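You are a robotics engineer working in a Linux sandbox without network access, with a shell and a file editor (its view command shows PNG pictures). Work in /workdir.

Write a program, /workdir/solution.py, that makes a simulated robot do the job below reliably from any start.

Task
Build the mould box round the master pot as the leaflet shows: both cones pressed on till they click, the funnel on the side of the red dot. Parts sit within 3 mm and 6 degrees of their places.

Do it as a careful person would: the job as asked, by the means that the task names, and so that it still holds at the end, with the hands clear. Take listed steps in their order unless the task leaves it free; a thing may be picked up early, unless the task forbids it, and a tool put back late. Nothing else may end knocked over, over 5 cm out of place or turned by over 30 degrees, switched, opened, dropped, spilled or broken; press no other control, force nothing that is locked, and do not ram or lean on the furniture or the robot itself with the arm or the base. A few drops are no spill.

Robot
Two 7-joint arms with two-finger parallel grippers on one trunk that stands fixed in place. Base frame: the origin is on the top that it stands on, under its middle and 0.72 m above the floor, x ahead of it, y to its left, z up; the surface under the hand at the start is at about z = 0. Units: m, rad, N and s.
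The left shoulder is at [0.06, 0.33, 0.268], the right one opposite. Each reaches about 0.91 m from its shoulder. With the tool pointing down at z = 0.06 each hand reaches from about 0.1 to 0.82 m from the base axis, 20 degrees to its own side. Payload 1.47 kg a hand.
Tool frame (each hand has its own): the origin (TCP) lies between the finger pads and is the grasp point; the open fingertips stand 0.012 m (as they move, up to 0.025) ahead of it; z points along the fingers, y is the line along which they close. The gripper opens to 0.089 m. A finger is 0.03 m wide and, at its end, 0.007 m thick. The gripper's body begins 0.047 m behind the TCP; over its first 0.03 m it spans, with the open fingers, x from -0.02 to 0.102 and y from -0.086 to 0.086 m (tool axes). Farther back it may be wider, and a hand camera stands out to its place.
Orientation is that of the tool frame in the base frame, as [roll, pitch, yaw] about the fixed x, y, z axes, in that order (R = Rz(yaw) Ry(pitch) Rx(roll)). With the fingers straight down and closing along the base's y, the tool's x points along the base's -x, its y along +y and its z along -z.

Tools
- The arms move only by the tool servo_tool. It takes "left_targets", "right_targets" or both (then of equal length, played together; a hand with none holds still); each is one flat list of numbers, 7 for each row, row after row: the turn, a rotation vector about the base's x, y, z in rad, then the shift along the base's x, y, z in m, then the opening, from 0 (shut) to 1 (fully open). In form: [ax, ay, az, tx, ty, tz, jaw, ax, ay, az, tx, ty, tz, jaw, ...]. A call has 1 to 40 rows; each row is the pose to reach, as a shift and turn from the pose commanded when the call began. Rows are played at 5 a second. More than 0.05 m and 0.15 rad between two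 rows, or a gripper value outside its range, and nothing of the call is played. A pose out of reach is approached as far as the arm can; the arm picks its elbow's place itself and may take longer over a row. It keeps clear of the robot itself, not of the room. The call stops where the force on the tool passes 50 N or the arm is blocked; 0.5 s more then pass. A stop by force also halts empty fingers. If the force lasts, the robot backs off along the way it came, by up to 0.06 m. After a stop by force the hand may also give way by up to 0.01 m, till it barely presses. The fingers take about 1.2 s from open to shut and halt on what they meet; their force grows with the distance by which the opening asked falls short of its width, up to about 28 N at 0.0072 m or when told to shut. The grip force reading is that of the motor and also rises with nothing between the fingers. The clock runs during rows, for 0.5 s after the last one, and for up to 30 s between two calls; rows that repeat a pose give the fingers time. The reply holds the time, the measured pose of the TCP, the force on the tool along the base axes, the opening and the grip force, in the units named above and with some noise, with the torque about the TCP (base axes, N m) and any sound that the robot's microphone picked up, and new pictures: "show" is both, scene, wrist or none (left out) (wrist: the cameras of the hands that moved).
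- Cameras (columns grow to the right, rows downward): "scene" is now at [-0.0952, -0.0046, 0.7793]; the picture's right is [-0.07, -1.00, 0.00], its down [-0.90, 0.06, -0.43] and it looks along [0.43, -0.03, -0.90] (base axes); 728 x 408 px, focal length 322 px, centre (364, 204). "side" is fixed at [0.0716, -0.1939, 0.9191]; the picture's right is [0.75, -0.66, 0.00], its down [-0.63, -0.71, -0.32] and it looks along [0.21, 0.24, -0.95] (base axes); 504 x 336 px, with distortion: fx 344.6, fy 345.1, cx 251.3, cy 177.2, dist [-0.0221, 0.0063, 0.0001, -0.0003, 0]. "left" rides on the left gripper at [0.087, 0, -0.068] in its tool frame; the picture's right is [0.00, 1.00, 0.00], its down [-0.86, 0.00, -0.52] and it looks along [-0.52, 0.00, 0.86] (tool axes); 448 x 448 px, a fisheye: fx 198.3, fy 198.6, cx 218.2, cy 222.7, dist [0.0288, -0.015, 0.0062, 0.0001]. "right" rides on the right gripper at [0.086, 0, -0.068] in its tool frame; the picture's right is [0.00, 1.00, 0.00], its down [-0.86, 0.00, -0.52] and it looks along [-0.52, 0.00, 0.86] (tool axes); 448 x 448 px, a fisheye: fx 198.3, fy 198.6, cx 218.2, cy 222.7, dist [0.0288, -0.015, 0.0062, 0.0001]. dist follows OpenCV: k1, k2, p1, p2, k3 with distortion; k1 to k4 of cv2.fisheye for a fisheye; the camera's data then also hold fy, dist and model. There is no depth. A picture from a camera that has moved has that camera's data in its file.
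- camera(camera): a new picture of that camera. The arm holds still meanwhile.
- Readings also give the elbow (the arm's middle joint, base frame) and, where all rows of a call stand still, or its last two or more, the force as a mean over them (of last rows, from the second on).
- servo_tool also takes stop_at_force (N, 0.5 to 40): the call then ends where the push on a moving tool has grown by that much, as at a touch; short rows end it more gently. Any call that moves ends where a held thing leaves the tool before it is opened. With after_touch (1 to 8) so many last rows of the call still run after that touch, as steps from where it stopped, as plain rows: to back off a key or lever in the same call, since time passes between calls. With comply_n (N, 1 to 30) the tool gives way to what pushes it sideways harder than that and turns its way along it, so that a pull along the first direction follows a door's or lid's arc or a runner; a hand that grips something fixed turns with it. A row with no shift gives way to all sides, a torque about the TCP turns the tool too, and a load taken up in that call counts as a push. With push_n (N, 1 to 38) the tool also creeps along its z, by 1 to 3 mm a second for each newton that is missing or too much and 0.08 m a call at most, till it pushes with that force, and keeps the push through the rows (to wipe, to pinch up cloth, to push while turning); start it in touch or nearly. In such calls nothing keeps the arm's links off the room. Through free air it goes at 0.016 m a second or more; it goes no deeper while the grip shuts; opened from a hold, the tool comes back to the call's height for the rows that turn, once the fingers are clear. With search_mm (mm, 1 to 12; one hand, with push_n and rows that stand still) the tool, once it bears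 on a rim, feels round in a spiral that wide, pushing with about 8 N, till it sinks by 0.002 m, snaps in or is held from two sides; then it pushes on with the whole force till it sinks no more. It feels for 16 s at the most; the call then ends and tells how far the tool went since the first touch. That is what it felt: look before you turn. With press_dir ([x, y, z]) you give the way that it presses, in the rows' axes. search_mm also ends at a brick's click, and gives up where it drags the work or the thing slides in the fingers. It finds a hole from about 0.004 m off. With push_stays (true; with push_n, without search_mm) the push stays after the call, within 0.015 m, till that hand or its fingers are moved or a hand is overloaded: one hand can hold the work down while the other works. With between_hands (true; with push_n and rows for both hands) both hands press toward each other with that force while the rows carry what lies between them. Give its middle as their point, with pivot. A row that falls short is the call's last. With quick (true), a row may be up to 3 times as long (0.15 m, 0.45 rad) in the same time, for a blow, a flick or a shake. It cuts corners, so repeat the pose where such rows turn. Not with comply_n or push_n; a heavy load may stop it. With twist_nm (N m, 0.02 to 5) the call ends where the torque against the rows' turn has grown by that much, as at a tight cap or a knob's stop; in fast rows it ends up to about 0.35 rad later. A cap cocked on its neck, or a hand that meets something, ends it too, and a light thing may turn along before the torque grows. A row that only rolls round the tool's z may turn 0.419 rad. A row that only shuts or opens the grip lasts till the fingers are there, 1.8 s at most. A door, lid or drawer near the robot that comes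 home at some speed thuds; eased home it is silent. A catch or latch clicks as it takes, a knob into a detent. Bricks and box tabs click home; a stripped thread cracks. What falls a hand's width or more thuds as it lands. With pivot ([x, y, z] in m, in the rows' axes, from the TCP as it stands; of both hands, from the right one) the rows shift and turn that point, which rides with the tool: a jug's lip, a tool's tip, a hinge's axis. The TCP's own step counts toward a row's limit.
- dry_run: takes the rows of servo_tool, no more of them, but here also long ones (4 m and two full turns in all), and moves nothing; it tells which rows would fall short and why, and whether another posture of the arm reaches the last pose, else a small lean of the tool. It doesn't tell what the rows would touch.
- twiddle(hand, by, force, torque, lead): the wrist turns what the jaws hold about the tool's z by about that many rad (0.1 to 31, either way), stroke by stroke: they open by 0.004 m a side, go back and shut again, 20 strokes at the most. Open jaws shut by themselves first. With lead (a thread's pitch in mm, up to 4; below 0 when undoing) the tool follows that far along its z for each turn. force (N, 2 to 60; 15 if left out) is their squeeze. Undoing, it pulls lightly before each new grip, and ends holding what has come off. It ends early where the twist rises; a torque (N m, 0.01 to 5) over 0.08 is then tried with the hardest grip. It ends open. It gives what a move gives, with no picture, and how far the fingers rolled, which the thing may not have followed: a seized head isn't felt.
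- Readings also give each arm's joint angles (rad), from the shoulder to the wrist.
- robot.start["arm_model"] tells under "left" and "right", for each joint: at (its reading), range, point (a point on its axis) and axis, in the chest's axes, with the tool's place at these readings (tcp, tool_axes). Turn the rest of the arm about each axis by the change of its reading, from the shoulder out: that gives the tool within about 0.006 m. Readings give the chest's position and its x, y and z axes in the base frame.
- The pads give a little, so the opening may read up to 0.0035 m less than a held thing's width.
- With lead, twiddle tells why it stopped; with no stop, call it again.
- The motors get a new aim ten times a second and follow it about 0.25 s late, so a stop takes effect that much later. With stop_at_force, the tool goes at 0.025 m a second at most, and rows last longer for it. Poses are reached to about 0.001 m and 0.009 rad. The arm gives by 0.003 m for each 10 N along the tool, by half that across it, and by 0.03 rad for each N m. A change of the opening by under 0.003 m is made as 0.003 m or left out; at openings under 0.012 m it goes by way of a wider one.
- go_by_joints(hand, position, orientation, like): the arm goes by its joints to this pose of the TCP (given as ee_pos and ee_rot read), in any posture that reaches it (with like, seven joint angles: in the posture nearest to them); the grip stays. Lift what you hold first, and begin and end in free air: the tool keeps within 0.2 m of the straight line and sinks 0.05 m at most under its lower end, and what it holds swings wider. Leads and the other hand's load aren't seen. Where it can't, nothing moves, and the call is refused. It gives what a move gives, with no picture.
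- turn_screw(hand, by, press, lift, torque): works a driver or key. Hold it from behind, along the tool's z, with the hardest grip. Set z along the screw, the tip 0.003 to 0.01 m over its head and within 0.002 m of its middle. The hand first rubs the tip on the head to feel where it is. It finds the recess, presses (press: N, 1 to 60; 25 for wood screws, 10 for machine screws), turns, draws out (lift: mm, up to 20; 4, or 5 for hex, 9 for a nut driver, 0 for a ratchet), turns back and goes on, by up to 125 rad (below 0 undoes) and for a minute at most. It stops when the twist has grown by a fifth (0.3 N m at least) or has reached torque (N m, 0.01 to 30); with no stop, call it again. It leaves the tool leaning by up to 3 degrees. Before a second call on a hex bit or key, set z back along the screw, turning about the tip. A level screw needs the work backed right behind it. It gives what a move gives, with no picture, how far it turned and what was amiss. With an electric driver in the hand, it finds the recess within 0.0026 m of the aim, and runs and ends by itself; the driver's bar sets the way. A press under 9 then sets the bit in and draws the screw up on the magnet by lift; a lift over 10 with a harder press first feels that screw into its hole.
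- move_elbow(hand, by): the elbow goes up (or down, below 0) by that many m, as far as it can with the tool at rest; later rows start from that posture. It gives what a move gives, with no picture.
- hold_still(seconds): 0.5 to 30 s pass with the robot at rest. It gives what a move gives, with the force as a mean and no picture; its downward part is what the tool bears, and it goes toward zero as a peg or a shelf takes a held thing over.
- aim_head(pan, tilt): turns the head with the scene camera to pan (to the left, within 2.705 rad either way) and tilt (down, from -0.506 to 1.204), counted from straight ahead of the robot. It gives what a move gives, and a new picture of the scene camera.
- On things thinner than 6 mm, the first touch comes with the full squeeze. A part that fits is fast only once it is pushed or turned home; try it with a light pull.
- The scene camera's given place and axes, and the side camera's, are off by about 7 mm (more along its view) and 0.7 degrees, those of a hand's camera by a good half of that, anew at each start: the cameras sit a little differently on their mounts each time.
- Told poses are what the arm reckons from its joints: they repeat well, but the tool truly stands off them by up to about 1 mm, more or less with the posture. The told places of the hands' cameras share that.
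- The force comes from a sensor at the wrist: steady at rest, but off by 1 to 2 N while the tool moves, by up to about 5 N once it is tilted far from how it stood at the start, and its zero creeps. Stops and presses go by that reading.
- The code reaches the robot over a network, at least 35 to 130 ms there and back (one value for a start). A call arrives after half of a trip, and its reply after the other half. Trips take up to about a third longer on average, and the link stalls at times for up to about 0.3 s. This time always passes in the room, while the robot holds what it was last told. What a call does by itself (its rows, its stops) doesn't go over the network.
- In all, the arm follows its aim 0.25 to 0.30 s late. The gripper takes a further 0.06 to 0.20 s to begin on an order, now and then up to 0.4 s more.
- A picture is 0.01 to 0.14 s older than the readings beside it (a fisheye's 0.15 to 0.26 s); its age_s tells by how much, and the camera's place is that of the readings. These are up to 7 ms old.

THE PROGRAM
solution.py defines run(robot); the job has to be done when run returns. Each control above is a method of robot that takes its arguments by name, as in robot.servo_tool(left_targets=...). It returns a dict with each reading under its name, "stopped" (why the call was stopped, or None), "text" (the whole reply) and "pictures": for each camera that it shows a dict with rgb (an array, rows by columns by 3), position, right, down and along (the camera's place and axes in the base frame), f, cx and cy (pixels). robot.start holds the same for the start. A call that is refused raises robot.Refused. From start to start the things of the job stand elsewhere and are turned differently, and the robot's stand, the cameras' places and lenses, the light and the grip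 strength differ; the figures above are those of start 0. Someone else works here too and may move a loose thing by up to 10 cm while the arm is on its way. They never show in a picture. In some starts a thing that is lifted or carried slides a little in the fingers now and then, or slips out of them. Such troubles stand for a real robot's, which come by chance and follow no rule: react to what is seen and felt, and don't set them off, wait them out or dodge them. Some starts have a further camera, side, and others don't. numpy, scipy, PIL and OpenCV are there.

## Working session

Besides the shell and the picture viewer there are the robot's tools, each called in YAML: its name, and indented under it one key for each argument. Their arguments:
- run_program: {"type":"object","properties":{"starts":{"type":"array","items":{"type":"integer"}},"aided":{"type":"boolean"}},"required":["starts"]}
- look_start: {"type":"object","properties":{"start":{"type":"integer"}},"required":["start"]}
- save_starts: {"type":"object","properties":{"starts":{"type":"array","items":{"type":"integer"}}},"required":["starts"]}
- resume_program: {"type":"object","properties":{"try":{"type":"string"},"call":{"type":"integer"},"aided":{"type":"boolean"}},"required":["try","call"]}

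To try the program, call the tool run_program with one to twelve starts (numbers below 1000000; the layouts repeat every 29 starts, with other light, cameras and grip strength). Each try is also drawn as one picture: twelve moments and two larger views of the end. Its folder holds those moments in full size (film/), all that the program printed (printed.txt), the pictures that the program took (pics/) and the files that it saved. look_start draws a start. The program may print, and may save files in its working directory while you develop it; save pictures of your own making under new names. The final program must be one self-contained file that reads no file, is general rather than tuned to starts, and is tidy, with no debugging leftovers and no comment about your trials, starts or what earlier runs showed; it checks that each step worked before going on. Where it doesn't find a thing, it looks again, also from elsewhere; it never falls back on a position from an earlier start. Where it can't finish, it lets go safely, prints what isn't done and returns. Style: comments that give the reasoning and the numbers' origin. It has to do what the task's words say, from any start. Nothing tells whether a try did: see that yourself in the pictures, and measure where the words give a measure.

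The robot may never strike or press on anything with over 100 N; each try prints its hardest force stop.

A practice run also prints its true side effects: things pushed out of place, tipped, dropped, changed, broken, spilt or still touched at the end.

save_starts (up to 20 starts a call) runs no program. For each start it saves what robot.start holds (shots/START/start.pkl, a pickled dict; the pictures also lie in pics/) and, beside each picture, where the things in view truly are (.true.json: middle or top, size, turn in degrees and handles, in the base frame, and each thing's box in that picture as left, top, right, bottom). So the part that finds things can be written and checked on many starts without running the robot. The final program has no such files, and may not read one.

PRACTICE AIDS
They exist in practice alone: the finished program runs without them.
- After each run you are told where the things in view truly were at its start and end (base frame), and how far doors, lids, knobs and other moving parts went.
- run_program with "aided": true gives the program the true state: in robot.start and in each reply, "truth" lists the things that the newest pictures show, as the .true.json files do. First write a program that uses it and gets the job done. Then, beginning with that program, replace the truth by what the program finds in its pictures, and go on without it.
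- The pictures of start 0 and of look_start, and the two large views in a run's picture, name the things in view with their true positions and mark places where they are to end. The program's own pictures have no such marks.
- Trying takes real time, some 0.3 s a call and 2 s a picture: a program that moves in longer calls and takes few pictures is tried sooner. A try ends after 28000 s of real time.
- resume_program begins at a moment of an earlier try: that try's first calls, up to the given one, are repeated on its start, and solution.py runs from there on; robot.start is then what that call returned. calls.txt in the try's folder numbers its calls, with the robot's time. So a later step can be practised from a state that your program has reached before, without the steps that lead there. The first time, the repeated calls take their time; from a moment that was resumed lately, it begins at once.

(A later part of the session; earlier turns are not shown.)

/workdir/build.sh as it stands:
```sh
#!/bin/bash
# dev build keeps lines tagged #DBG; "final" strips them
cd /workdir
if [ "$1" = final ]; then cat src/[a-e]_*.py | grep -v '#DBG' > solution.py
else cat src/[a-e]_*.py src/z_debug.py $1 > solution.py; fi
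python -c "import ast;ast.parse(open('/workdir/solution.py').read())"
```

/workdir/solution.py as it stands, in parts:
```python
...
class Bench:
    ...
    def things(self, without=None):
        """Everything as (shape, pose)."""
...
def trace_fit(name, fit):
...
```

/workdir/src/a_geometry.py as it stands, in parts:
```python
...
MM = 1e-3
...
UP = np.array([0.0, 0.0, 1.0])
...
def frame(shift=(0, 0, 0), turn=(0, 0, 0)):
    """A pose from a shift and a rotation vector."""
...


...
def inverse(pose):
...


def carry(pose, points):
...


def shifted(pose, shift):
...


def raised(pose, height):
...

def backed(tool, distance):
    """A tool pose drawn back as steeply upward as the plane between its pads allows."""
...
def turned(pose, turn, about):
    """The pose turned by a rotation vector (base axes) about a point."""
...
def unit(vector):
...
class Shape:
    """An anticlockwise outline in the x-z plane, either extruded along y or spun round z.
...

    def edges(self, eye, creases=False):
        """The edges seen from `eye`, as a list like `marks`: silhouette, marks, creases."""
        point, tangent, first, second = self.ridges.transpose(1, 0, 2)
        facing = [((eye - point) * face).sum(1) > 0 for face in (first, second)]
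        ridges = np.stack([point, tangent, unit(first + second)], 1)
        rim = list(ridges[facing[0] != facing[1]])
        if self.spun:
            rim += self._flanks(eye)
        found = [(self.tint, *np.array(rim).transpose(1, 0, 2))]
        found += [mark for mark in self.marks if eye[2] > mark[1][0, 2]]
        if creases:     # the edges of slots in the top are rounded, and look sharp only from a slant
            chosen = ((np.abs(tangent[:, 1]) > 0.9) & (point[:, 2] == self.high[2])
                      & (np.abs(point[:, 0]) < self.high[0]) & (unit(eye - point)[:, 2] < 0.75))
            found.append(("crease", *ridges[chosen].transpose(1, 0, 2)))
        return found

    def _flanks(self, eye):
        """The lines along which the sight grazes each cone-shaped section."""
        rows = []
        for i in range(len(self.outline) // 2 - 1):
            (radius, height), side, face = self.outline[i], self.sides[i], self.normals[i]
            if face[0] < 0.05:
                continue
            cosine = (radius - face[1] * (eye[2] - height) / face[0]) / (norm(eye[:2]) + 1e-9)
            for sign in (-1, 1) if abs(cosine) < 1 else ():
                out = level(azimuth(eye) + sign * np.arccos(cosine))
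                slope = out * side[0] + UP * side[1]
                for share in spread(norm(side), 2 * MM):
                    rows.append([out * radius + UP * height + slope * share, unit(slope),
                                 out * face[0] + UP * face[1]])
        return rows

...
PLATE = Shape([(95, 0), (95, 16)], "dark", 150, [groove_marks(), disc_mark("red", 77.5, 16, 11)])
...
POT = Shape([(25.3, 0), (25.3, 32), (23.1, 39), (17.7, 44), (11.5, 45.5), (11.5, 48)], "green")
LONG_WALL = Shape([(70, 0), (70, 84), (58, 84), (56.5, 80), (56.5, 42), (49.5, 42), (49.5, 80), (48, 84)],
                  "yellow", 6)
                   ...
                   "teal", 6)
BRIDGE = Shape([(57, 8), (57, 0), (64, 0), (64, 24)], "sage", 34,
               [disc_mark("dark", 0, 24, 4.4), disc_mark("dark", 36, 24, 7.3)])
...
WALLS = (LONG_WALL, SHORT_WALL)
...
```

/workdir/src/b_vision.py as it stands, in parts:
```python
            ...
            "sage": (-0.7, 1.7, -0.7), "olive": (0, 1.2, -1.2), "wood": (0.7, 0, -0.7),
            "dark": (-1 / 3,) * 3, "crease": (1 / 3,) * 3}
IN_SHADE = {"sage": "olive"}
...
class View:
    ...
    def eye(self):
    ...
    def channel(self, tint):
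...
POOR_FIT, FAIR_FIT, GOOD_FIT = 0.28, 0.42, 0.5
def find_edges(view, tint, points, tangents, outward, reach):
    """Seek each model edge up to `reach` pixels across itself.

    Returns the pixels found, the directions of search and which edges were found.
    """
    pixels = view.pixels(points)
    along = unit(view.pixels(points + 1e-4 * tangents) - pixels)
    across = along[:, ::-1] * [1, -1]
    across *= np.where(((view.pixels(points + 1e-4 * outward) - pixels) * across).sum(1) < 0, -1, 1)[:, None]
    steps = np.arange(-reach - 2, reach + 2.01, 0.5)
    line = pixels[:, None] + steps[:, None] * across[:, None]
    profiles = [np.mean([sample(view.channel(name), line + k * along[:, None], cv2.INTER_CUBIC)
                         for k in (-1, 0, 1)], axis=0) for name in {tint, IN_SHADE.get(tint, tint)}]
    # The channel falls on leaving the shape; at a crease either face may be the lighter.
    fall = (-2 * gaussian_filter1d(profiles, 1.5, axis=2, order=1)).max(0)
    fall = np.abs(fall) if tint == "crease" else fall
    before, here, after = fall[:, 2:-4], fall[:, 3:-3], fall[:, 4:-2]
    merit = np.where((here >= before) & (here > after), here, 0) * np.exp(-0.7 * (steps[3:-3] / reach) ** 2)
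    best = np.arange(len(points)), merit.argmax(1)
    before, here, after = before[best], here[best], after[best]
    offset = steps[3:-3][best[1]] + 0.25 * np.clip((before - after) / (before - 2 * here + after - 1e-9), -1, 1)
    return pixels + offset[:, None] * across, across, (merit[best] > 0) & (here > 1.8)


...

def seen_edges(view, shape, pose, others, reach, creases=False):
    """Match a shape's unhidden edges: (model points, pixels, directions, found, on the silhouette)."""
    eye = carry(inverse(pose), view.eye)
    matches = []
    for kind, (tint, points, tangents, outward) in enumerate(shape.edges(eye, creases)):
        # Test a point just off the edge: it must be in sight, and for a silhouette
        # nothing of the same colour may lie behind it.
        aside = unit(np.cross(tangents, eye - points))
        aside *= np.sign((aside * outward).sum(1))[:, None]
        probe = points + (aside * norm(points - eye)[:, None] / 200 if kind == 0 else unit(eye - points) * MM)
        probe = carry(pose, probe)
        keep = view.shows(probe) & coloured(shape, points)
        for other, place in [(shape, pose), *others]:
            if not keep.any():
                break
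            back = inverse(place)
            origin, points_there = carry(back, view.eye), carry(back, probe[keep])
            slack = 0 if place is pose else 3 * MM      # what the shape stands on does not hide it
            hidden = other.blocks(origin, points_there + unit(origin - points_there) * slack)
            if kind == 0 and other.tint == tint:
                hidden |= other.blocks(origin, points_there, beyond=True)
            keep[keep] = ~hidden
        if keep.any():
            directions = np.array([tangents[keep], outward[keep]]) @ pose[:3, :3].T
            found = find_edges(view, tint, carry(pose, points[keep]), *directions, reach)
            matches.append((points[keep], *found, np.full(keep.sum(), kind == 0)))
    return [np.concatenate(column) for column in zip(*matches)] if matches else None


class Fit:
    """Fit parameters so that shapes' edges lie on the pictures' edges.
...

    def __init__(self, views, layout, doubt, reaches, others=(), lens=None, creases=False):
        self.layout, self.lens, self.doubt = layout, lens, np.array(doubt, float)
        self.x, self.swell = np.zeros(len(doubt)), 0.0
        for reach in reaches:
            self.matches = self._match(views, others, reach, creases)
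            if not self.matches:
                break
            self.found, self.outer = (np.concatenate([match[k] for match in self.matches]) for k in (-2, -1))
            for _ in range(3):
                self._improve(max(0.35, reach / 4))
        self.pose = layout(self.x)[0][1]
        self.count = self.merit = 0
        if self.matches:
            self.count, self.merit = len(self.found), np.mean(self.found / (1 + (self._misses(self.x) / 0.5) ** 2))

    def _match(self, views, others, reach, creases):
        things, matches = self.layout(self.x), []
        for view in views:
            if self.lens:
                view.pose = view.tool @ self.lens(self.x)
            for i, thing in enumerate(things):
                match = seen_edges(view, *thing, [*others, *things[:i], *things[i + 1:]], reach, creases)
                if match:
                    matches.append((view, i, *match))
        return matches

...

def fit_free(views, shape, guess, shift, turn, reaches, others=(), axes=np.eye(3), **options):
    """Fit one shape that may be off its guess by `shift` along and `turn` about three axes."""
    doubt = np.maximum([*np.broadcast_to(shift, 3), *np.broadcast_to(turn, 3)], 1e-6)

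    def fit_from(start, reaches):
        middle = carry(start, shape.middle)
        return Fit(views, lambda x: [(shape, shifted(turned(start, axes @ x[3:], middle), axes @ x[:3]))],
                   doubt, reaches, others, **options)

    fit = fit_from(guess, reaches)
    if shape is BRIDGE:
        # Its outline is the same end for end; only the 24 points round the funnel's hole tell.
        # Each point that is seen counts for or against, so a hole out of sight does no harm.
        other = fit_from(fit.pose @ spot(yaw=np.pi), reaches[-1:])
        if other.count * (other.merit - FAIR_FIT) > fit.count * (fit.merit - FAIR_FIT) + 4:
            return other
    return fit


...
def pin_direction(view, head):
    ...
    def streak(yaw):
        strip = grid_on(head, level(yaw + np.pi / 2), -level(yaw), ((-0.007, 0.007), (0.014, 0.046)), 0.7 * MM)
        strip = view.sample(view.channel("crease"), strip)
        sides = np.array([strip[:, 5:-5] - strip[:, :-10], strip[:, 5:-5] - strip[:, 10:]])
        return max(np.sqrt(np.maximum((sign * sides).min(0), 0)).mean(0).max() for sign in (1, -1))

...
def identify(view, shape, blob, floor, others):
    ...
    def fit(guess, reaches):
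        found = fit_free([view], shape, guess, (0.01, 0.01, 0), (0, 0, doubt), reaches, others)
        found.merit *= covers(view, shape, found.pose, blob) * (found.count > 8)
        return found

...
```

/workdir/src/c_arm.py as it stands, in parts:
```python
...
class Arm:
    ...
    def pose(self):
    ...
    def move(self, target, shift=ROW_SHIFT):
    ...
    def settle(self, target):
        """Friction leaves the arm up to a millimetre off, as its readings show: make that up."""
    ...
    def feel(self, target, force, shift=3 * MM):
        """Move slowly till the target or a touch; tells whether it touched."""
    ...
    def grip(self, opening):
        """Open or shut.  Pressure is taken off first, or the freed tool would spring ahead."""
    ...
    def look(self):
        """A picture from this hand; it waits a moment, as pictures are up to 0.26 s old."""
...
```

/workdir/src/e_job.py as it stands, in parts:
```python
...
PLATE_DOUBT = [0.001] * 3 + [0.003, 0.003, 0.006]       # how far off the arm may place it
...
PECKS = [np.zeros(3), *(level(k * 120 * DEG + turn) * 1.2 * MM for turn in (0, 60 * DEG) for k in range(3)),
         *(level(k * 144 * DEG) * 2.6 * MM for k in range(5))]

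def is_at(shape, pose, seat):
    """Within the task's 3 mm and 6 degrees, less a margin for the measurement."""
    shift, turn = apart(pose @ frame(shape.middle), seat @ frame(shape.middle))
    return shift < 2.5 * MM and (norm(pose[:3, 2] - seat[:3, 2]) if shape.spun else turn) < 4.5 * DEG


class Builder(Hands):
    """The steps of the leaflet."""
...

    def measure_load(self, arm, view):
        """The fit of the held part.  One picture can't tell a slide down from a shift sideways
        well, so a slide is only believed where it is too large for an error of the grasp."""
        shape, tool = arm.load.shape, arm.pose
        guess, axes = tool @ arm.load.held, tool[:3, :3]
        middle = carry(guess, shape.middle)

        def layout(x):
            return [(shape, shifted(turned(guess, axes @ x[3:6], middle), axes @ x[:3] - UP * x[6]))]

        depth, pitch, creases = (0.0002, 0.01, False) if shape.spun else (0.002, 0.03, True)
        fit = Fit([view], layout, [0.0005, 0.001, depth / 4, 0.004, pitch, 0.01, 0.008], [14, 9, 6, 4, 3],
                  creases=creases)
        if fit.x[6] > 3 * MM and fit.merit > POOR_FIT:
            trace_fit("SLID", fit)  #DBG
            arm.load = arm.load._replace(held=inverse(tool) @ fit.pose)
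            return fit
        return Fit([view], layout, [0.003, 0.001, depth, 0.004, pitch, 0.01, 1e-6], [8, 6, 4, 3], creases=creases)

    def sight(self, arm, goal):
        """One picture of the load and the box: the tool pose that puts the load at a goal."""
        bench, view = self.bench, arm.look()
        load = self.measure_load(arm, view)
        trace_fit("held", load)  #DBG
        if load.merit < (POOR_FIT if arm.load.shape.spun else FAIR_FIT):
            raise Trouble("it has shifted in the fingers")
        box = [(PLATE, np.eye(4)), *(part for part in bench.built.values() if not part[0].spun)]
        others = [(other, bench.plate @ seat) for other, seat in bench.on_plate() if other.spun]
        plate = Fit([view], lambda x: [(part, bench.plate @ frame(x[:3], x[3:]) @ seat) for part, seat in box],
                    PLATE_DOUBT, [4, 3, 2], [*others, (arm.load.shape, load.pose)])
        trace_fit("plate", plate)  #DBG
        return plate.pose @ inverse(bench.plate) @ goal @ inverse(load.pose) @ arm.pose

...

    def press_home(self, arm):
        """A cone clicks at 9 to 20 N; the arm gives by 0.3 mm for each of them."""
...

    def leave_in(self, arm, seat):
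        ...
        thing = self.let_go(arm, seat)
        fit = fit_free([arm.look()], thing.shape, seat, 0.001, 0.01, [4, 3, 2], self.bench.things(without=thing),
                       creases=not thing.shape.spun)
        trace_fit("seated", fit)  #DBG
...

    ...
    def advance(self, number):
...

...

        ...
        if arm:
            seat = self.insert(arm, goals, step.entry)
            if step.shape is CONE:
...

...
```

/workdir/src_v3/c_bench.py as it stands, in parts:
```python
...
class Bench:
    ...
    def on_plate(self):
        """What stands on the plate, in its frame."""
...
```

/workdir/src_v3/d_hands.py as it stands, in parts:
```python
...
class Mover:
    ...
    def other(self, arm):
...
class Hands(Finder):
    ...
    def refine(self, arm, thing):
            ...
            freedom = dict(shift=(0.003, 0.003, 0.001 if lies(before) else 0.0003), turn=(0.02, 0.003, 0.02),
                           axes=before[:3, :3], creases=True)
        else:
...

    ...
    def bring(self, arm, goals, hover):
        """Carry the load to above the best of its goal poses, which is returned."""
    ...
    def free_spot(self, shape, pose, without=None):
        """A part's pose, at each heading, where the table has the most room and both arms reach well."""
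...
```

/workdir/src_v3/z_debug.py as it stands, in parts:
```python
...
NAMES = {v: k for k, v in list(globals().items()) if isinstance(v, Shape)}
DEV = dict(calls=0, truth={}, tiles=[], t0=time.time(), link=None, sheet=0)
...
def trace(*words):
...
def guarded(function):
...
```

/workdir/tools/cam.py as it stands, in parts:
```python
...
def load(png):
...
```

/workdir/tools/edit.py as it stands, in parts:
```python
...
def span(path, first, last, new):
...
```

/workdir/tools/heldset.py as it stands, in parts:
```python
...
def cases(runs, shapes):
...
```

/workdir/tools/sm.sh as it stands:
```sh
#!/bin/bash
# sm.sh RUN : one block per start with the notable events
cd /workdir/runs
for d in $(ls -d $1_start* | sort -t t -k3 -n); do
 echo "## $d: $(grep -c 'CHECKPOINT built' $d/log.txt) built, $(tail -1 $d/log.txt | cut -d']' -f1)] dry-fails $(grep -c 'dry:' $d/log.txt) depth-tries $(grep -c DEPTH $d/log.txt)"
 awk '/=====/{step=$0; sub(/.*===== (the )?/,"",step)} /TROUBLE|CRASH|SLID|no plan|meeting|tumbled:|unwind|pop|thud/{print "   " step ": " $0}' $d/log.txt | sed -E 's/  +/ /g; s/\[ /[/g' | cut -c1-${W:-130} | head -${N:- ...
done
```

View /workdir/view/m.png

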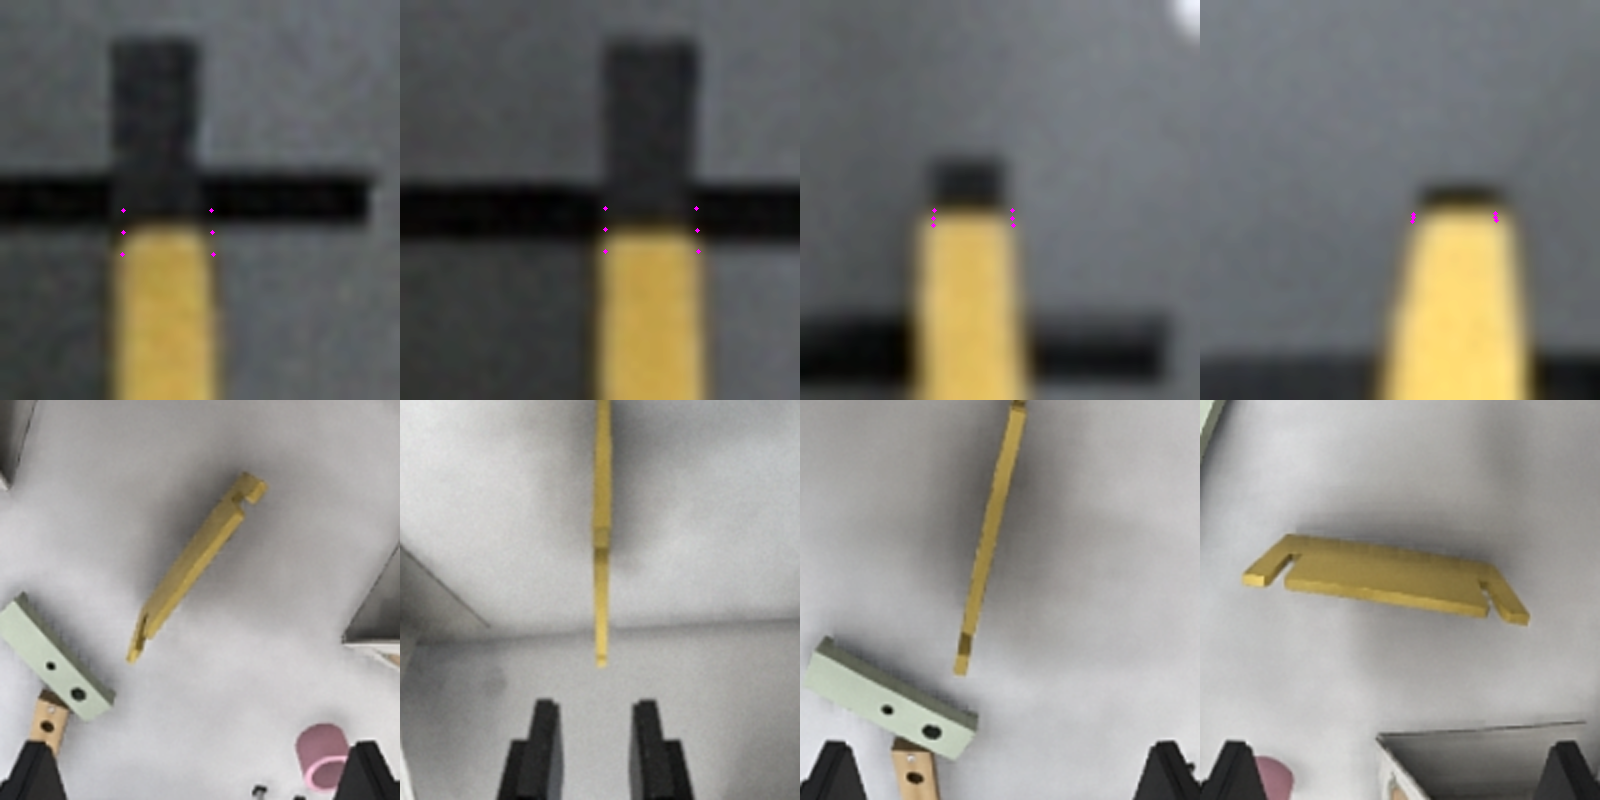

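```bash
cd /workdir && grep -n -i "crease" src/[a-e]_*.py | cut -c1-170; python - <<'EOF'
from tools.edit import *
span('a_geometry.py','    def edges(self, eye, creases=False):','    def _flanks','''    def edges(self, eye):
        """The edges seen from `eye`, as a list like `marks`: the silhouette, then the marks."""
        point, tangent, first, second = self.ridges.transpose(1, 0, 2)
        facing = [((eye - point) * face).sum(1) > 0 for face in (first, second)]
        rim = list(np.stack([point, tangent, unit(first + second)], 1)[facing[0] != facing[1]])
        if self.spun:
            rim += self._flanks(eye)
        marks = [mark for mark in self.marks if eye[2] > mark[1][0, 2]]
        return [(self.tint, *np.array(rim).transpose(1, 0, 2)), *marks]

''')
span('a_geometry.py','LONG_WALL = Shape(','BRIDGE = Shape(','''LONG_WALL = Shape([(68, 0), (70, 2), (70, 84), (58, 84), (56.5, 80), (56.5, 42), (49.5, 42), (49.5, 80),
                   (48, 84)], "yellow", 6)
SHORT_WALL = Shape([(40.5, 0), (40.5, 42), (47.5, 42), (47.5, 0), (59, 0), (61, 2), (61, 84), (19, 84),
                    (18, 76)], "teal", 6)
''')
sub('b_vision.py','"crease": (1 / 3,) * 3','"light": (1 / 3,) * 3')
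sub('b_vision.py','view.channel("crease")','view.channel("light")')
sub('b_vision.py','''    # The channel falls on leaving the shape; at a crease either face may be the lighter.
    fall = (-2 * gaussian_filter1d(profiles, 1.5, axis=2, order=1)).max(0)
    fall = np.abs(fall) if tint == "crease" else fall
''','''    # The channel falls on leaving the shape; the steepest fall near the model's edge wins.
    fall = (-2 * gaussian_filter1d(profiles, 1.5, axis=2, order=1)).max(0)
''')
sub('b_vision.py','reach, creases=False):','reach):')
sub('b_vision.py','shape.edges(eye, creases)','shape.edges(eye)')
sub('b_vision.py','lens=None, creases=False)','lens=None)')
sub('b_vision.py','self._match(views, others, reach, creases)','self._match(views, others, reach)')
sub('b_vision.py','def _match(self, views, others, reach, creases)','def _match(self, views, others, reach)')
sub('b_vision.py','*things[i + 1:]], reach, creases)','*things[i + 1:]], reach)')
sub('b_vision.py','axes=np.eye(3), **options)','axes=np.eye(3))')
sub('b_vision.py','reaches, others, **options)','reaches, others)')
sub('d_hands.py','axes=before[:3, :3], creases=True)','axes=before[:3, :3])')
sub('e_job.py','''self.bench.things(without=thing),
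                       creases=not thing.shape.spun)''','self.bench.things(without=thing))')
span('e_job.py','    def measure_load','    def sight','''    def measure_load(self, arm, view):
        """The fit of the held part.  One picture can't tell a slide down from a shift sideways
        well, so a slide is only believed where it is too large for an error of the grasp.
        A wall is seen edge on, which tells neither slide nor tilt: those are left to the touch."""
        shape, tool = arm.load.shape, arm.pose
        guess, axes = tool @ arm.load.held, tool[:3, :3]
        middle = carry(guess, shape.middle)

        def layout(x):
            return [(shape, shifted(turned(guess, axes @ x[3:6], middle), axes @ x[:3] - UP * x[6]))]

        depth, pitch = (0.002, 0.03) if shape is BRIDGE else (0.0002, 0.01 if shape.spun else 0.002)
        if shape not in WALLS:
            fit = Fit([view], layout, [0.0005, 0.001, depth / 4, 0.004, pitch, 0.01, 0.008], [14, 9, 6, 4, 3])
            if fit.x[6] > 3 * MM and fit.merit > POOR_FIT:
                trace_fit("SLID", fit)  #DBG
                arm.load = arm.load._replace(held=inverse(tool) @ fit.pose)
                return fit
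        return Fit([view], layout, [0.003, 0.001, depth, 0.004, pitch, 0.01, 1e-6], [8, 6, 4, 3])

''')
EOF
./build.sh exp/full.py; grep -n crease solution.py; sed -i 's/for slide,pitch in .*/for slide,pitch in ((0,0),(.003,0)):/' tools/heldtest.py; python tools/heldtest.py 1.0 2>&1 | tail -50
```

```text
src/a_geometry.py:211:    def edges(self, eye, creases=False):
src/a_geometry.py:212:        """The edges seen from `eye`, as a list like `marks`: silhouette, marks, creases."""
src/a_geometry.py:221:        if creases:     # the edges of slots in the top are rounded, and look sharp only from a slant
src/a_geometry.py:224:            found.append(("crease", *ridges[chosen].transpose(1, 0, 2)))
src/b_vision.py:11:            "dark": (-1 / 3,) * 3, "crease": (1 / 3,) * 3}
src/b_vision.py:167:    # The channel falls on leaving the shape; at a crease either face may be the lighter.
src/b_vision.py:169:    fall = np.abs(fall) if tint == "crease" else fall
src/b_vision.py:183:def seen_edges(view, shape, pose, others, reach, creases=False):
src/b_vision.py:187:    for kind, (tint, points, tangents, outward) in enumerate(shape.edges(eye, creases)):
src/b_vision.py:222:    def __init__(self, views, layout, doubt, reaches, others=(), lens=None, creases=False):
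src/b_vision.py:226:            self.matches = self._match(views, others, reach, creases)
src/b_vision.py:237:    def _match(self, views, others, reach, creases):
src/b_vision.py:243:                match = seen_edges(view, *thing, [*others, *things[:i], *things[i + 1:]], reach, creases)
src/b_vision.py:400:        strip = view.sample(view.channel("crease"), strip)
src/d_hands.py:409:                           axes=before[:3, :3], creases=True)
src/e_job.py:121:        depth, pitch, creases = (0.0002, 0.01, False) if shape.spun else (0.002, 0.03, True)
src/e_job.py:123:                  creases=creases)
src/e_job.py:128:        return Fit([view], layout, [0.003, 0.001, depth, 0.004, pitch, 0.01, 1e-6], [8, 6, 4, 3], creases=creases)
src/e_job.py:175:                       creases=not thing.shape.spun)
029/23:342   S t  0 -0.2  0.2  0.1 0.80 | -1.0  2.7 -0.0 0.75
029/23:371   S t  0 -0.6  0.1  0.0 0.81 | -1.5  2.8 -0.0 0.74
029/25:211   L t  0 -0.1  0.2  0.0 0.71 |  0.6  2.7  0.1 0.68
029/25:281   L t-19  1.2 -0.2  0.0 0.56 |  2.5  2.1  0.1 0.63
029/25:310   S t  0 -0.4  0.3 -0.1 0.78 |  0.5  2.7 -0.0 0.71
029/25:339   S t  0 -0.0  0.2 -0.1 0.84 |  0.8  2.7  0.0 0.77
029/26:245   L t  0 -0.6  0.1 -0.0 0.71 | -1.3  2.8 -0.1 0.66
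029/26:274   L t  0 -0.4 -0.0 -0.1 0.68 | -1.1  2.8 -0.1 0.64
029/26:303   S t  0 -0.4  0.1  0.0 0.80 | -1.2  2.8 -0.0 0.73
029/26:332   S t  0 -0.3  0.1  0.0 0.83 | -1.2  2.8 -0.0 0.75
029/5:242    L t  0 -0.1 -0.0 -0.1 0.71 | -0.6  2.8 -0.2 0.65
029/5:272    L t  0  0.1 -0.0 -0.1 0.69 | -0.4  2.8 -0.2 0.65
029/5:301    S t  0 -1.3  0.1 -0.0 0.79 | -2.0  2.8 -0.1 0.76
029/5:330    S t  0 -0.7  0.3  0.0 0.74 | -1.7  2.7 -0.1 0.77
030/65:192   L t 20 -0.4  0.1 -0.0 0.62 |  0.8  2.7  0.0 0.59
030/65:230   L t-30 -0.2  0.0 -0.1 0.68 |  2.1  1.2  0.0 0.63
030/65:259   S t  0 -0.1  0.2 -0.0 0.72 |  0.8  2.8  0.0 0.68
030/65:289   S t  0  0.1  0.1 -0.0 0.78 |  0.9  2.8  0.0 0.71
030/67:217   L t  0 -0.3 -0.1 -0.1 0.65 | -0.9  2.8 -0.1 0.62
030/67:247   L t  0 -0.6  0.0 -0.1 0.69 | -1.3  2.8 -0.1 0.65
030/67:277   S t  0 -0.9  0.3  0.1 0.75 | -1.8  2.8 -0.0 0.75
030/67:307   S t  0 -0.5  0.2  0.1 0.79 | -1.3  2.8 -0.0 0.74
030/68:212   L t 20  0.2  0.0  0.0 0.60 | -0.8  2.6 -0.0 0.59
030/68:342   L t 20 -0.2 -0.1  0.0 0.57 | -1.1  2.5 -0.0 0.57
030/68:491   L t 20 -0.5 -0.2  0.0 0.59 | -1.8  2.3 -0.0 0.55
030/68:522   L t-30  0.3  0.2  0.1 0.58 | -1.9  1.7 -0.1 0.70
030/68:552   S t  0  0.5  0.2 -0.1 0.70 |  1.3  2.7 -0.0 0.64
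030/68:581   S t  0 -0.0  0.3  0.0 0.66 | -1.0  2.7 -0.0 0.64
030/70:280   L t  0 -1.0 -0.1 -0.1 0.58 | -1.5  2.8 -0.1 0.56
030/70:309   L t  0 -0.1 -0.1 -0.0 0.54 | -0.2  2.7 -0.1 0.50
030/70:338   S t  0  0.3  0.2  0.1 0.81 | -0.5  2.7 -0.0 0.74
030/70:371   S t  0 -0.2 -0.0  0.0 0.86 |  0.5  3.0 -0.0 0.86
030/71:196   L t  0 -0.4 -0.0  0.1 0.69 | -1.0  3.0  0.1 0.68
030/71:226   L t  0 -0.7  0.0 -0.1 0.66 | -1.4  3.0  0.0 0.63
030/71:255   S t  0  0.0 -0.0  0.0 0.75 | -0.7  3.0  0.0 0.72
030/71:284   S t  0 -0.2 -0.0  0.0 0.72 | -1.0  3.0  0.0 0.71
030/73:230   L t 20  0.4 -0.5 -0.1 0.49 |  1.7  2.4  0.0 0.53
030/73:275   L t-30  0.0 -0.2 -0.1 0.65 |  2.5  0.7 -0.1 0.51
030/73:305   S t  0 -0.3  0.3 -0.1 0.81 |  0.6  2.7  0.0 0.75
030/73:335   S t -1  0.1  0.2 -0.0 0.77 |  1.0  2.7  0.0 0.72
030/74:194   L t  0  0.2 -0.0 -0.0 0.65 |  0.0  2.8 -0.1 0.61
030/74:223   L t  0  0.7 -0.1  0.0 0.62 |  1.8  2.9  0.0 0.58
030/74:252   S t  0 -0.7 -0.0  0.0 0.71 | -1.6  3.0  0.0 0.83
030/74:282   S t  0  2.5  0.2  0.0 0.77 |  1.7  2.8 -0.1 0.78
030/82:204   L t  0  0.1  0.0  0.1 0.66 |  0.6  2.8  0.1 0.64
030/82:234   L t  0  0.1 -0.0 -0.0 0.72 |  1.1  3.0 -0.0 0.73
030/82:264   S t  0 -0.4  0.0  0.0 0.79 |  0.4  2.8  0.0 0.76
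030/82:293   S t  0 -0.3  0.2 -0.0 0.80 |  0.5  2.8  0.0 0.76
median abs [[0.33, 0.1, 0.04, 0.72], [1.03, 2.76, 0.03, 0.68]]
90% [[0.7, 0.3, 0.1], [1.8, 3.0, 0.1]]
```

```bash
cd /workdir && cat > /tmp/b.py <<'EOF'
from tools.heldset import *
C=cases(['028','029','030'],WALLS)
for dx,sl,reaches in ((.003,1e-6,[8,6,4,3]),(.001,.002,[8,6,4,3]),(.001,.004,[10,7,4,3]),(.0007,.006,[12,8,5,3])):
  res=[]
  for v in C:
    shape,held,w=v.look['load']; pose=v.tool@held; axes=v.tool[:3,:3]
    row=[]
    for slide in (0,.003,.006,.010):
        guess=raised(pose,slide); middle=carry(guess,shape.middle)
        fit=Fit([v],lambda x:[(shape, shifted(turned(guess, axes @ x[3:6], middle), axes @ x[:3] - UP * x[6]))],[dx,.001,.0002,.004,.002,.01,sl],reaches)
        e=(inverse(pose)@fit.pose)[:3,3]*1000
        row.append((e[0],e[2]))
    res.append(row)
  res=abs(np.array(res))
  print(dx,sl,'median',np.round(np.median(res,0),1).tolist(),'\n      90%',np.round(np.percentile(res,90,axis=0),1).tolist(),'max0',res[:,0].max(0).round(1), [C[i].name for i in np.where(res[:,0].max(1)>1.5)[0]])
EOF
python /tmp/b.py
```

```text
0.003 1e-06 median [[0.3, 0.1], [1.0, 2.8], [1.7, 5.9], [2.4, 9.9]] 
      90% [[0.7, 0.3], [1.8, 3.0], [3.3, 6.0], [4.1, 9.9]] max0 [2.5 0.5] ['030/74:282']
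0.001 0.002 median [[0.3, 0.4], [0.3, 0.5], [0.4, 0.6], [0.6, 1.0]] 
      90% [[0.8, 1.2], [0.9, 1.3], [1.2, 2.3], [1.5, 5.4]] max0 [2.2 5.7] ['029/18:281', '029/25:281', '030/68:342', '030/70:280', '030/73:230', '030/74:282']
0.001 0.004 median [[0.3, 0.4], [0.3, 0.4], [0.3, 0.5], [0.3, 0.6]] 
      90% [[0.9, 1.5], [0.8, 1.4], [0.9, 1.4], [1.2, 1.7]] max0 [2.2 5.8] ['028/18:291', '028/18:388', '028/4:459', '029/18:281', '029/25:281', '030/68:342', '030/70:280', '030/71:255', '030/73:230', '030/74:282']
0.0007 0.006 median [[0.3, 0.4], [0.3, 0.4], [0.3, 0.5], [0.3, 0.5]] 
      90% [[0.8, 1.7], [0.8, 1.4], [0.8, 1.3], [0.8, 1.4]] max0 [2.1 5.8] ['028/18:291', '028/18:359', '028/18:388', '028/4:459', '029/18:281', '029/25:281', '030/68:342', '030/70:280', '030/71:255', '030/73:230', '030/74:282']
```

```bash
cd /workdir && python - <<'EOF'
from tools.edit import *
span('e_job.py','    def measure_load','    def press_home','''    def measure_load(self, arm, view):
        """The fit of the held part.  One picture can't tell a slide down from a shift sideways
        well, so a slide is only believed where it is too large for an error of the grasp."""
        shape, tool = arm.load.shape, arm.pose
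        guess, axes = tool @ arm.load.held, tool[:3, :3]
        middle = carry(guess, shape.middle)

        def layout(x):
            return [(shape, shifted(turned(guess, axes @ x[3:6], middle), axes @ x[:3] - UP * x[6]))]

        # A wall is seen edge on, which hardly shows a turn between the pads: none is assumed.
        depth, pitch = (0.0002, 0.01) if shape.spun else (0.0015, 0.002 if shape in WALLS else 0.03)
        fit = Fit([view], layout, [0.0005, 0.001, depth / 4, 0.004, pitch, 0.01, 0.008], [14, 9, 6, 4, 3])
        if fit.x[6] > 3 * MM and fit.merit > POOR_FIT:
            trace_fit("SLID", fit)  #DBG
            arm.load = arm.load._replace(held=inverse(tool) @ fit.pose)
            return fit
        return Fit([view], layout, [0.003, 0.001, depth, 0.004, pitch, 0.01, 1e-6], [8, 6, 4, 3])

    def sight(self, arm, goal):
        """One picture of the load and the box: the tool pose that puts the load at a goal."""
        bench, view = self.bench, arm.look()
        load = self.measure_load(arm, view)
        trace_fit("held", load)  #DBG
        if load.merit < (POOR_FIT if arm.load.shape.spun else FAIR_FIT):
            raise Misfit("it has shifted in the fingers")
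        box = [(PLATE, np.eye(4)), *(part for part in bench.built.values() if not part[0].spun)]
        others = [(other, bench.plate @ seat) for other, seat in bench.on_plate() if other.spun]
        plate = Fit([view], lambda x: [(part, bench.plate @ frame(x[:3], x[3:]) @ seat) for part, seat in box],
                    PLATE_DOUBT, [4, 3, 2], [*others, (arm.load.shape, load.pose)])
        trace_fit("plate", plate)  #DBG
        return plate.pose @ inverse(bench.plate) @ goal @ inverse(load.pose) @ arm.pose

    def insert(self, arm, goals, entry, pecks=PECKS):
        """Let the load down into a seat, trying round about where it catches; returns the seat."""
        goal = self.bring(arm, goals, entry + 16 * MM)
        arm.feel(raised(self.sight(arm, goal), entry + 4 * MM), 3, 5 * MM)
        for peck in pecks:
            tool = self.sight(arm, goal)
            aim = shifted(tool, peck)
            arm.settle(raised(aim, entry + 3 * MM))
            # A wall's groove is tight and may need a firm push; the pads hold about 20 N.
            for force in (3, 10):
                arm.feel(raised(aim, -6 * MM), force)
                height = arm.pose[2, 3] - tool[2, 3]
                trace(f"DEPTH {NAMES[arm.load.shape]} {force} N {np.round((arm.pose - tool)[:3, 3] * 1000, 1)}")  #DBG
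                if height < 4 * MM:
                    return goal
            arm.move(raised(arm.pose, max(entry - height, 0) + 4 * MM), 0.01)
            if height > entry + 5 * MM:
                raise Misfit("it hangs lower than it seems to")
        raise Misfit("it would not go in")

    def regrip(self, arm, planned):
        """Stand a wall on the table and loosen the fingers: it settles level, at a known height."""
        arm.feel(backed(arm.pose, 0.03), 15, 5 * MM)
        load = arm.load
        goal = self.bring(arm, self.free_spot(load.shape, np.eye(4)), 0.03)
        arm.feel(raised(goal @ inverse(planned), -2 * MM), 8)
        trace("regrip", np.round((arm.pose - goal @ inverse(planned))[:3, 3] * 1000, 1))  #DBG
        arm.load = None
        arm.grip(load.width + 4 * MM)
        arm.feel(goal @ inverse(planned), 8)
        arm.load = load._replace(held=inverse(arm.pose) @ goal)
        arm.grip(0)
        arm.move(backed(arm.pose, 0.03), 0.015)

    def build_in(self, arm, goals, entry):
        """Insert the load.  A wall that won't go in soon has most likely turned in the fingers."""
        planned = arm.load.held
        for _ in range(2 * (arm.load.shape in WALLS)):
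            try:
                return self.insert(arm, goals, entry, PECKS[:4])
            except Misfit as misfit:
                trace("MISFIT", misfit)  #DBG
                self.regrip(arm, planned)
        return self.insert(arm, goals, entry)

''')
sub('e_job.py','except Misfit as misfit:\n                trace("MISFIT", misfit)  #DBG','except Misfit:\n                trace("TROUBLE misfit", __import__("sys").exc_info()[1])  #DBG')
sub('e_job.py','seat = self.insert(arm, goals, step.entry)','seat = self.build_in(arm, goals, step.entry)')
sub('e_job.py','''def is_at(''','''class Misfit(Trouble):
    """The load is not held as it should be, or does not enter its seat."""


def is_at(''')
EOF
cat > exp/regrip.py <<'EOF'
_insert = Builder.insert
def insert(self, arm, goals, entry, pecks=PECKS):
    key = len(self.bench.built)
    if arm.load.shape in WALLS and key not in DEV.setdefault("forced", set()):
        DEV["forced"].add(key)
        self.bring(arm, goals, entry + 16 * MM)
        raise Misfit("forced")
    return _insert(self, arm, goals, entry, pecks)
Builder.insert = insert
run = guarded(run)
EOF
./build.sh exp/regrip.py; sed -i 's/for slide,pitch in .*/for slide,pitch in ((0,0),(.003,0),(.008,0)):/' tools/heldtest.py; python tools/heldtest.py 2.0 2>&1 | tail -30
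```

```text
028/18:388   S t  0  0.6 -0.8 -0.0 0.86 |  0.2 -2.5  0.0 0.85 |  0.2 -2.2  0.0 0.86
028/4:459    S t  0 -0.2  0.5  0.0 0.77 |  0.3  2.6 -0.0 0.79 |  0.1  2.0  0.0 0.78
029/18:281   L t 20 -0.2 -5.7  0.0 0.75 | -0.2 -5.6  0.0 0.74 | -0.2 -5.5  0.0 0.74
029/18:314   L t-30 -3.5 -0.5 -0.1 0.45 | -0.4 -0.2 -0.1 0.45 | -0.3  0.0  0.0 0.50
029/25:281   L t-19  2.2  1.6  0.1 0.63 |  2.3  1.9  0.1 0.63 |  1.6  0.9  0.0 0.59
030/70:280   L t  0 -0.1 -5.9 -0.2 0.64 | -0.1 -5.8 -0.2 0.64 | -0.1 -5.9 -0.2 0.64
030/71:226   L t  0 -0.9  1.1 -0.0 0.65 | -1.3  2.4  0.0 0.64 | -0.8  0.7 -0.0 0.65
030/74:282   S t  0  2.3  0.8 -0.0 0.81 |  2.2  0.9 -0.0 0.81 |  1.9  1.1  0.0 0.78
median abs [[0.34, 0.41, 0.02, 0.74], [0.28, 0.59, 0.02, 0.74], [0.24, 0.49, 0.02, 0.74]]
90% [[0.9, 1.1, 0.1], [0.9, 1.8, 0.1], [0.6, 1.5, 0.1]]
```

run_program:
  starts: [68,18]
  aided: true

```text
start 68: the program ran to its end; ended at 720 s after 507 calls; force stops 0; side effects: none; picture: runs/031_start68/film.png
truly, at the start (base frame, m): master pot middle [0.066, 0.172, 0.024], turned -127.0 degrees; long wall middle [0.207, 0.365, 0.046], turned -90.0 degrees; short wall middle [0.317, 0.365, 0.046], turned -90.0 degrees; long wall middle [0.262, 0.365, 0.046], turned -90.0 degrees; short wall middle [0.372, 0.365, 0.046], turned -90.0 degrees; pouring bridge middle [0.373, -0.088, 0.012], turned -27.0 degrees; weight pin middle [0.137, 0.084, 0.01], turned -100.0 degrees; small funnel middle [0.194, -0.137, 0.021], turned -44.0 degrees; register cone middle [0.381, -0.012, 0.007], turned 41.0 degrees; register cone middle [0.169, 0.13, 0.007], turned -83.0 degrees; mould box leaflet middle [0.561, 0.111, 0.128], turned -92.0 degrees
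truly, at the end (base frame, m): master pot middle [0.287, 0.15, 0.04], turned -146.0 degrees; long wall middle [0.243, 0.15, 0.046], turned 90.0 degrees; short wall middle [0.287, 0.097, 0.046], turned 0.0 degrees; long wall middle [0.331, 0.15, 0.046], turned -90.0 degrees; short wall middle [0.287, 0.203, 0.046], turned 180.0 degrees; pouring bridge middle [0.287, 0.15, 0.084], turned -90.0 degrees; weight pin middle [0.287, 0.151, 0.094], turned -54.0 degrees; small funnel middle [0.287, 0.114, 0.104], turned 0.0 degrees; register cone middle [0.26, 0.186, 0.026], turned -57.0 degrees; register cone middle [0.314, 0.114, 0.026], turned -46.0 degrees; spiral plate middle [0.246, -0.748, 0.013], turned -100.0 degrees
The mould box is built.
finished, real 751s

start 18: the program ran to its end; ended at 1195 s after 848 calls; force stops 0; side effects: none; picture: runs/031_start18/film.png
truly, at the start (base frame, m): master pot middle [0.177, -0.315, 0.024], turned -86.0 degrees; long wall middle [0.157, 0.265, 0.046], turned -90.0 degrees; short wall middle [0.267, 0.265, 0.046], turned -90.0 degrees; long wall middle [0.212, 0.265, 0.046], turned -90.0 degrees; short wall middle [0.322, 0.265, 0.046], turned -90.0 degrees; pouring bridge middle [0.315, -0.211, 0.012], turned -122.0 degrees; weight pin middle [0.344, 0.06, 0.01], turned 57.0 degrees; small funnel middle [0.072, 0.081, 0.021], turned -9.0 degrees; register cone middle [0.094, 0.213, 0.007], turned 165.0 degrees; register cone middle [0.094, 0.013, 0.007], turned -163.0 degrees; mould box leaflet middle [0.531, 0.079, 0.128], turned -88.0 degrees
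truly, at the end (base frame, m): master pot middle [0.238, 0.05, 0.04], turned 32.0 degrees; long wall middle [0.193, 0.05, 0.046], turned -90.0 degrees; short wall middle [0.237, 0.103, 0.046], turned 0.0 degrees; long wall middle [0.281, 0.051, 0.046], turned -90.0 degrees; short wall middle [0.237, -0.003, 0.046], turned -180.0 degrees; pouring bridge middle [0.237, 0.051, 0.084], turned -90.0 degrees; weight pin middle [0.237, 0.051, 0.094], turned -140.0 degrees; small funnel middle [0.237, 0.016, 0.104], turned -3.0 degrees; register cone middle [0.21, 0.086, 0.026], turned -35.0 degrees; register cone middle [0.264, 0.014, 0.026], turned -30.0 degrees; spiral plate middle [0.196, -0.848, 0.013], turned -100.0 degrees
The mould box is built.
finished, real 1353s
```

```bash
cd /workdir; N=30 tools/sm.sh 031; grep -h regrip runs/031_*/log.txt; python tools/walls.py 031
```

```text
## 031_start18: 10 built, [848 1195s] dry-fails 17 depth-tries 20
 first cone: [38 69s] no plan: refused 0
 second cone: [123 188s] no plan: refused 2
 second cone: [170 261s] unwind right [2.489 -0.826 -1.854 2.44 0.524 0.749 -2.178]
 first long wall: [275 400s] TROUBLE misfit forced
 first long wall: [300 428s] TROUBLE it is not seen in its place
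 first long wall: [319 447s] tumbled: [0.72 0.57 0.58 0.71 0.52 0.26 0.15 0.14] [281.5 50.4 3.5] yaw-90.2 lean3.2
 first long wall: [319 447s] fit tumbled: x [2.6 -0. -0.6 -1. 55.5 -2. ] swell -0.2 merit 0.82 n 259
 second long wall: [367 514s] TROUBLE misfit forced
 first short wall: [417 576s] TROUBLE misfit forced
 first short wall: [425 588s] TROUBLE it slipped
 first short wall: [431 602s] fit SLID: x [1.7 -0.5 0.1 15.3 0.3 -1.9 58.1] swell -0.4 merit 0.65 n 108
 first short wall: [434 605s] fit SLID: x [1.6 0.9 0.1 -2.3 1. -5.3 43.4] swell 0.0 merit 0.70 n 108
 first short wall: [449 620s] TROUBLE it is not as it was
 second short wall: [503 679s] tumbled: [0.72 0.44] [356 -126 4] x[0.99 0.13 -0. ] z[-0.13 0.99 0.01]
 second short wall: [503 679s] fit tumbled: x [-0.2 0.1 0.4 -0.8 -0.1 8.7] swell -0.6 merit 0.72 n 530
 second short wall: [503 679s] no plan: refused 0
 second short wall: [520 708s] meeting [330 0 240] x[1. 0. 0.] z[0. -0.71 -0.71] [369 -34 257] x[1. -0. -0.] z[-0. 0.71 -0.71]
 second short wall: [540 734s] TROUBLE misfit forced
 weight pin: [613 826s] reply: stopped in row 6 (right hand): the held thing left the tool; the commanded pose is now the measured
 weight pin: [613 826s] TROUBLE it slipped
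 weight pin: [633 853s] tumbled: [0.42 0.42 0.35 0. 0.42 0.39 0.37 0. ] [434 95 10] h83 t-89
 weight pin: [633 853s] fit tumbled: x [-0.1 0.6 -0.4 16.1 -1.9 -2.1] swell -0.6 merit 0.83 n 169
 weight pin: [633 853s] no plan: refused 0
 weight pin: [641 871s] TROUBLE the fingers touched something on the way to it
 weight pin: [660 899s] tumbled: [0.39 0.45 0. 0.41 0.43 0.43 0.38 0. ] [434 95 10] h83 t-90
 weight pin: [660 899s] fit tumbled: x [-0.3 0.3 -0.5 5.5 -0.7 -7.6] swell -0.7 merit 0.71 n 170
 weight pin: [660 899s] no plan: refused 0
 weight pin: [668 917s] TROUBLE the fingers touched something on the way to it
 weight pin: [687 944s] tumbled: [0.46 0.43 0.42 0. 0.34 0. 0.41 0. ] [434 95 9] h83 t-90
 weight pin: [687 944s] fit tumbled: x [-0.1 0. -1. 2.8 -0.3 -9.2] swell -0.6 merit 0.83 n 170
## 031_start68: 10 built, [507 720s] dry-fails 0 depth-tries 15
 first cone: [47 91s] TROUBLE it is not as it was
 first cone: [81 152s] unwind right [-0.518 1.297 1.306 2.351 -0.18 0.267 -1.489]
 second cone: [142 238s] unwind right [-0.473 1.14 1.318 2.34 0.251 0.281 -1.796]
 first long wall: [229 358s] TROUBLE misfit forced
 second long wall: [271 418s] TROUBLE misfit forced
 first short wall: [311 469s] TROUBLE misfit forced
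 second short wall: [352 527s] TROUBLE misfit forced
[279 407s] regrip [ 1.1  1.  -0.5]
[371 524s] regrip [ 1.1  0.1 -0.2]
[421 584s] regrip [ 0.9  2.2 -0.3]
[544 742s] regrip [ 0.7 -0.5  0. ]
[233 367s] regrip [ 0.7 -0.6  0.3]
[275 427s] regrip [ 0.9 -0.6  0.2]
[315 479s] regrip [ 0.5 -0.7  0.4]
[356 539s] regrip [0.5 0.2 0.1]
031/18 1long t20 pitch 0 -0 | z -1 
031/18 1long t0 pitch 0 1 | z -1 
031/18 2long t-30 pitch -2 -3 -3 | z 15 10 9 3 
031/18 1short t0 pitch S58: 0 S43: 1 | z -6 
031/18 1short t-0 pitch -0 -0 | z 8 -2 
031/18 2short t-0 pitch 0 0 | z -1 
031/68 1long t20 pitch 0 0 | z -1 
031/68 2long t-15 pitch 0 0 | z -2 
031/68 1short t0 pitch 1 1 | z 11 1 
031/68 2short t-0 pitch 1 2 | z 1 
```

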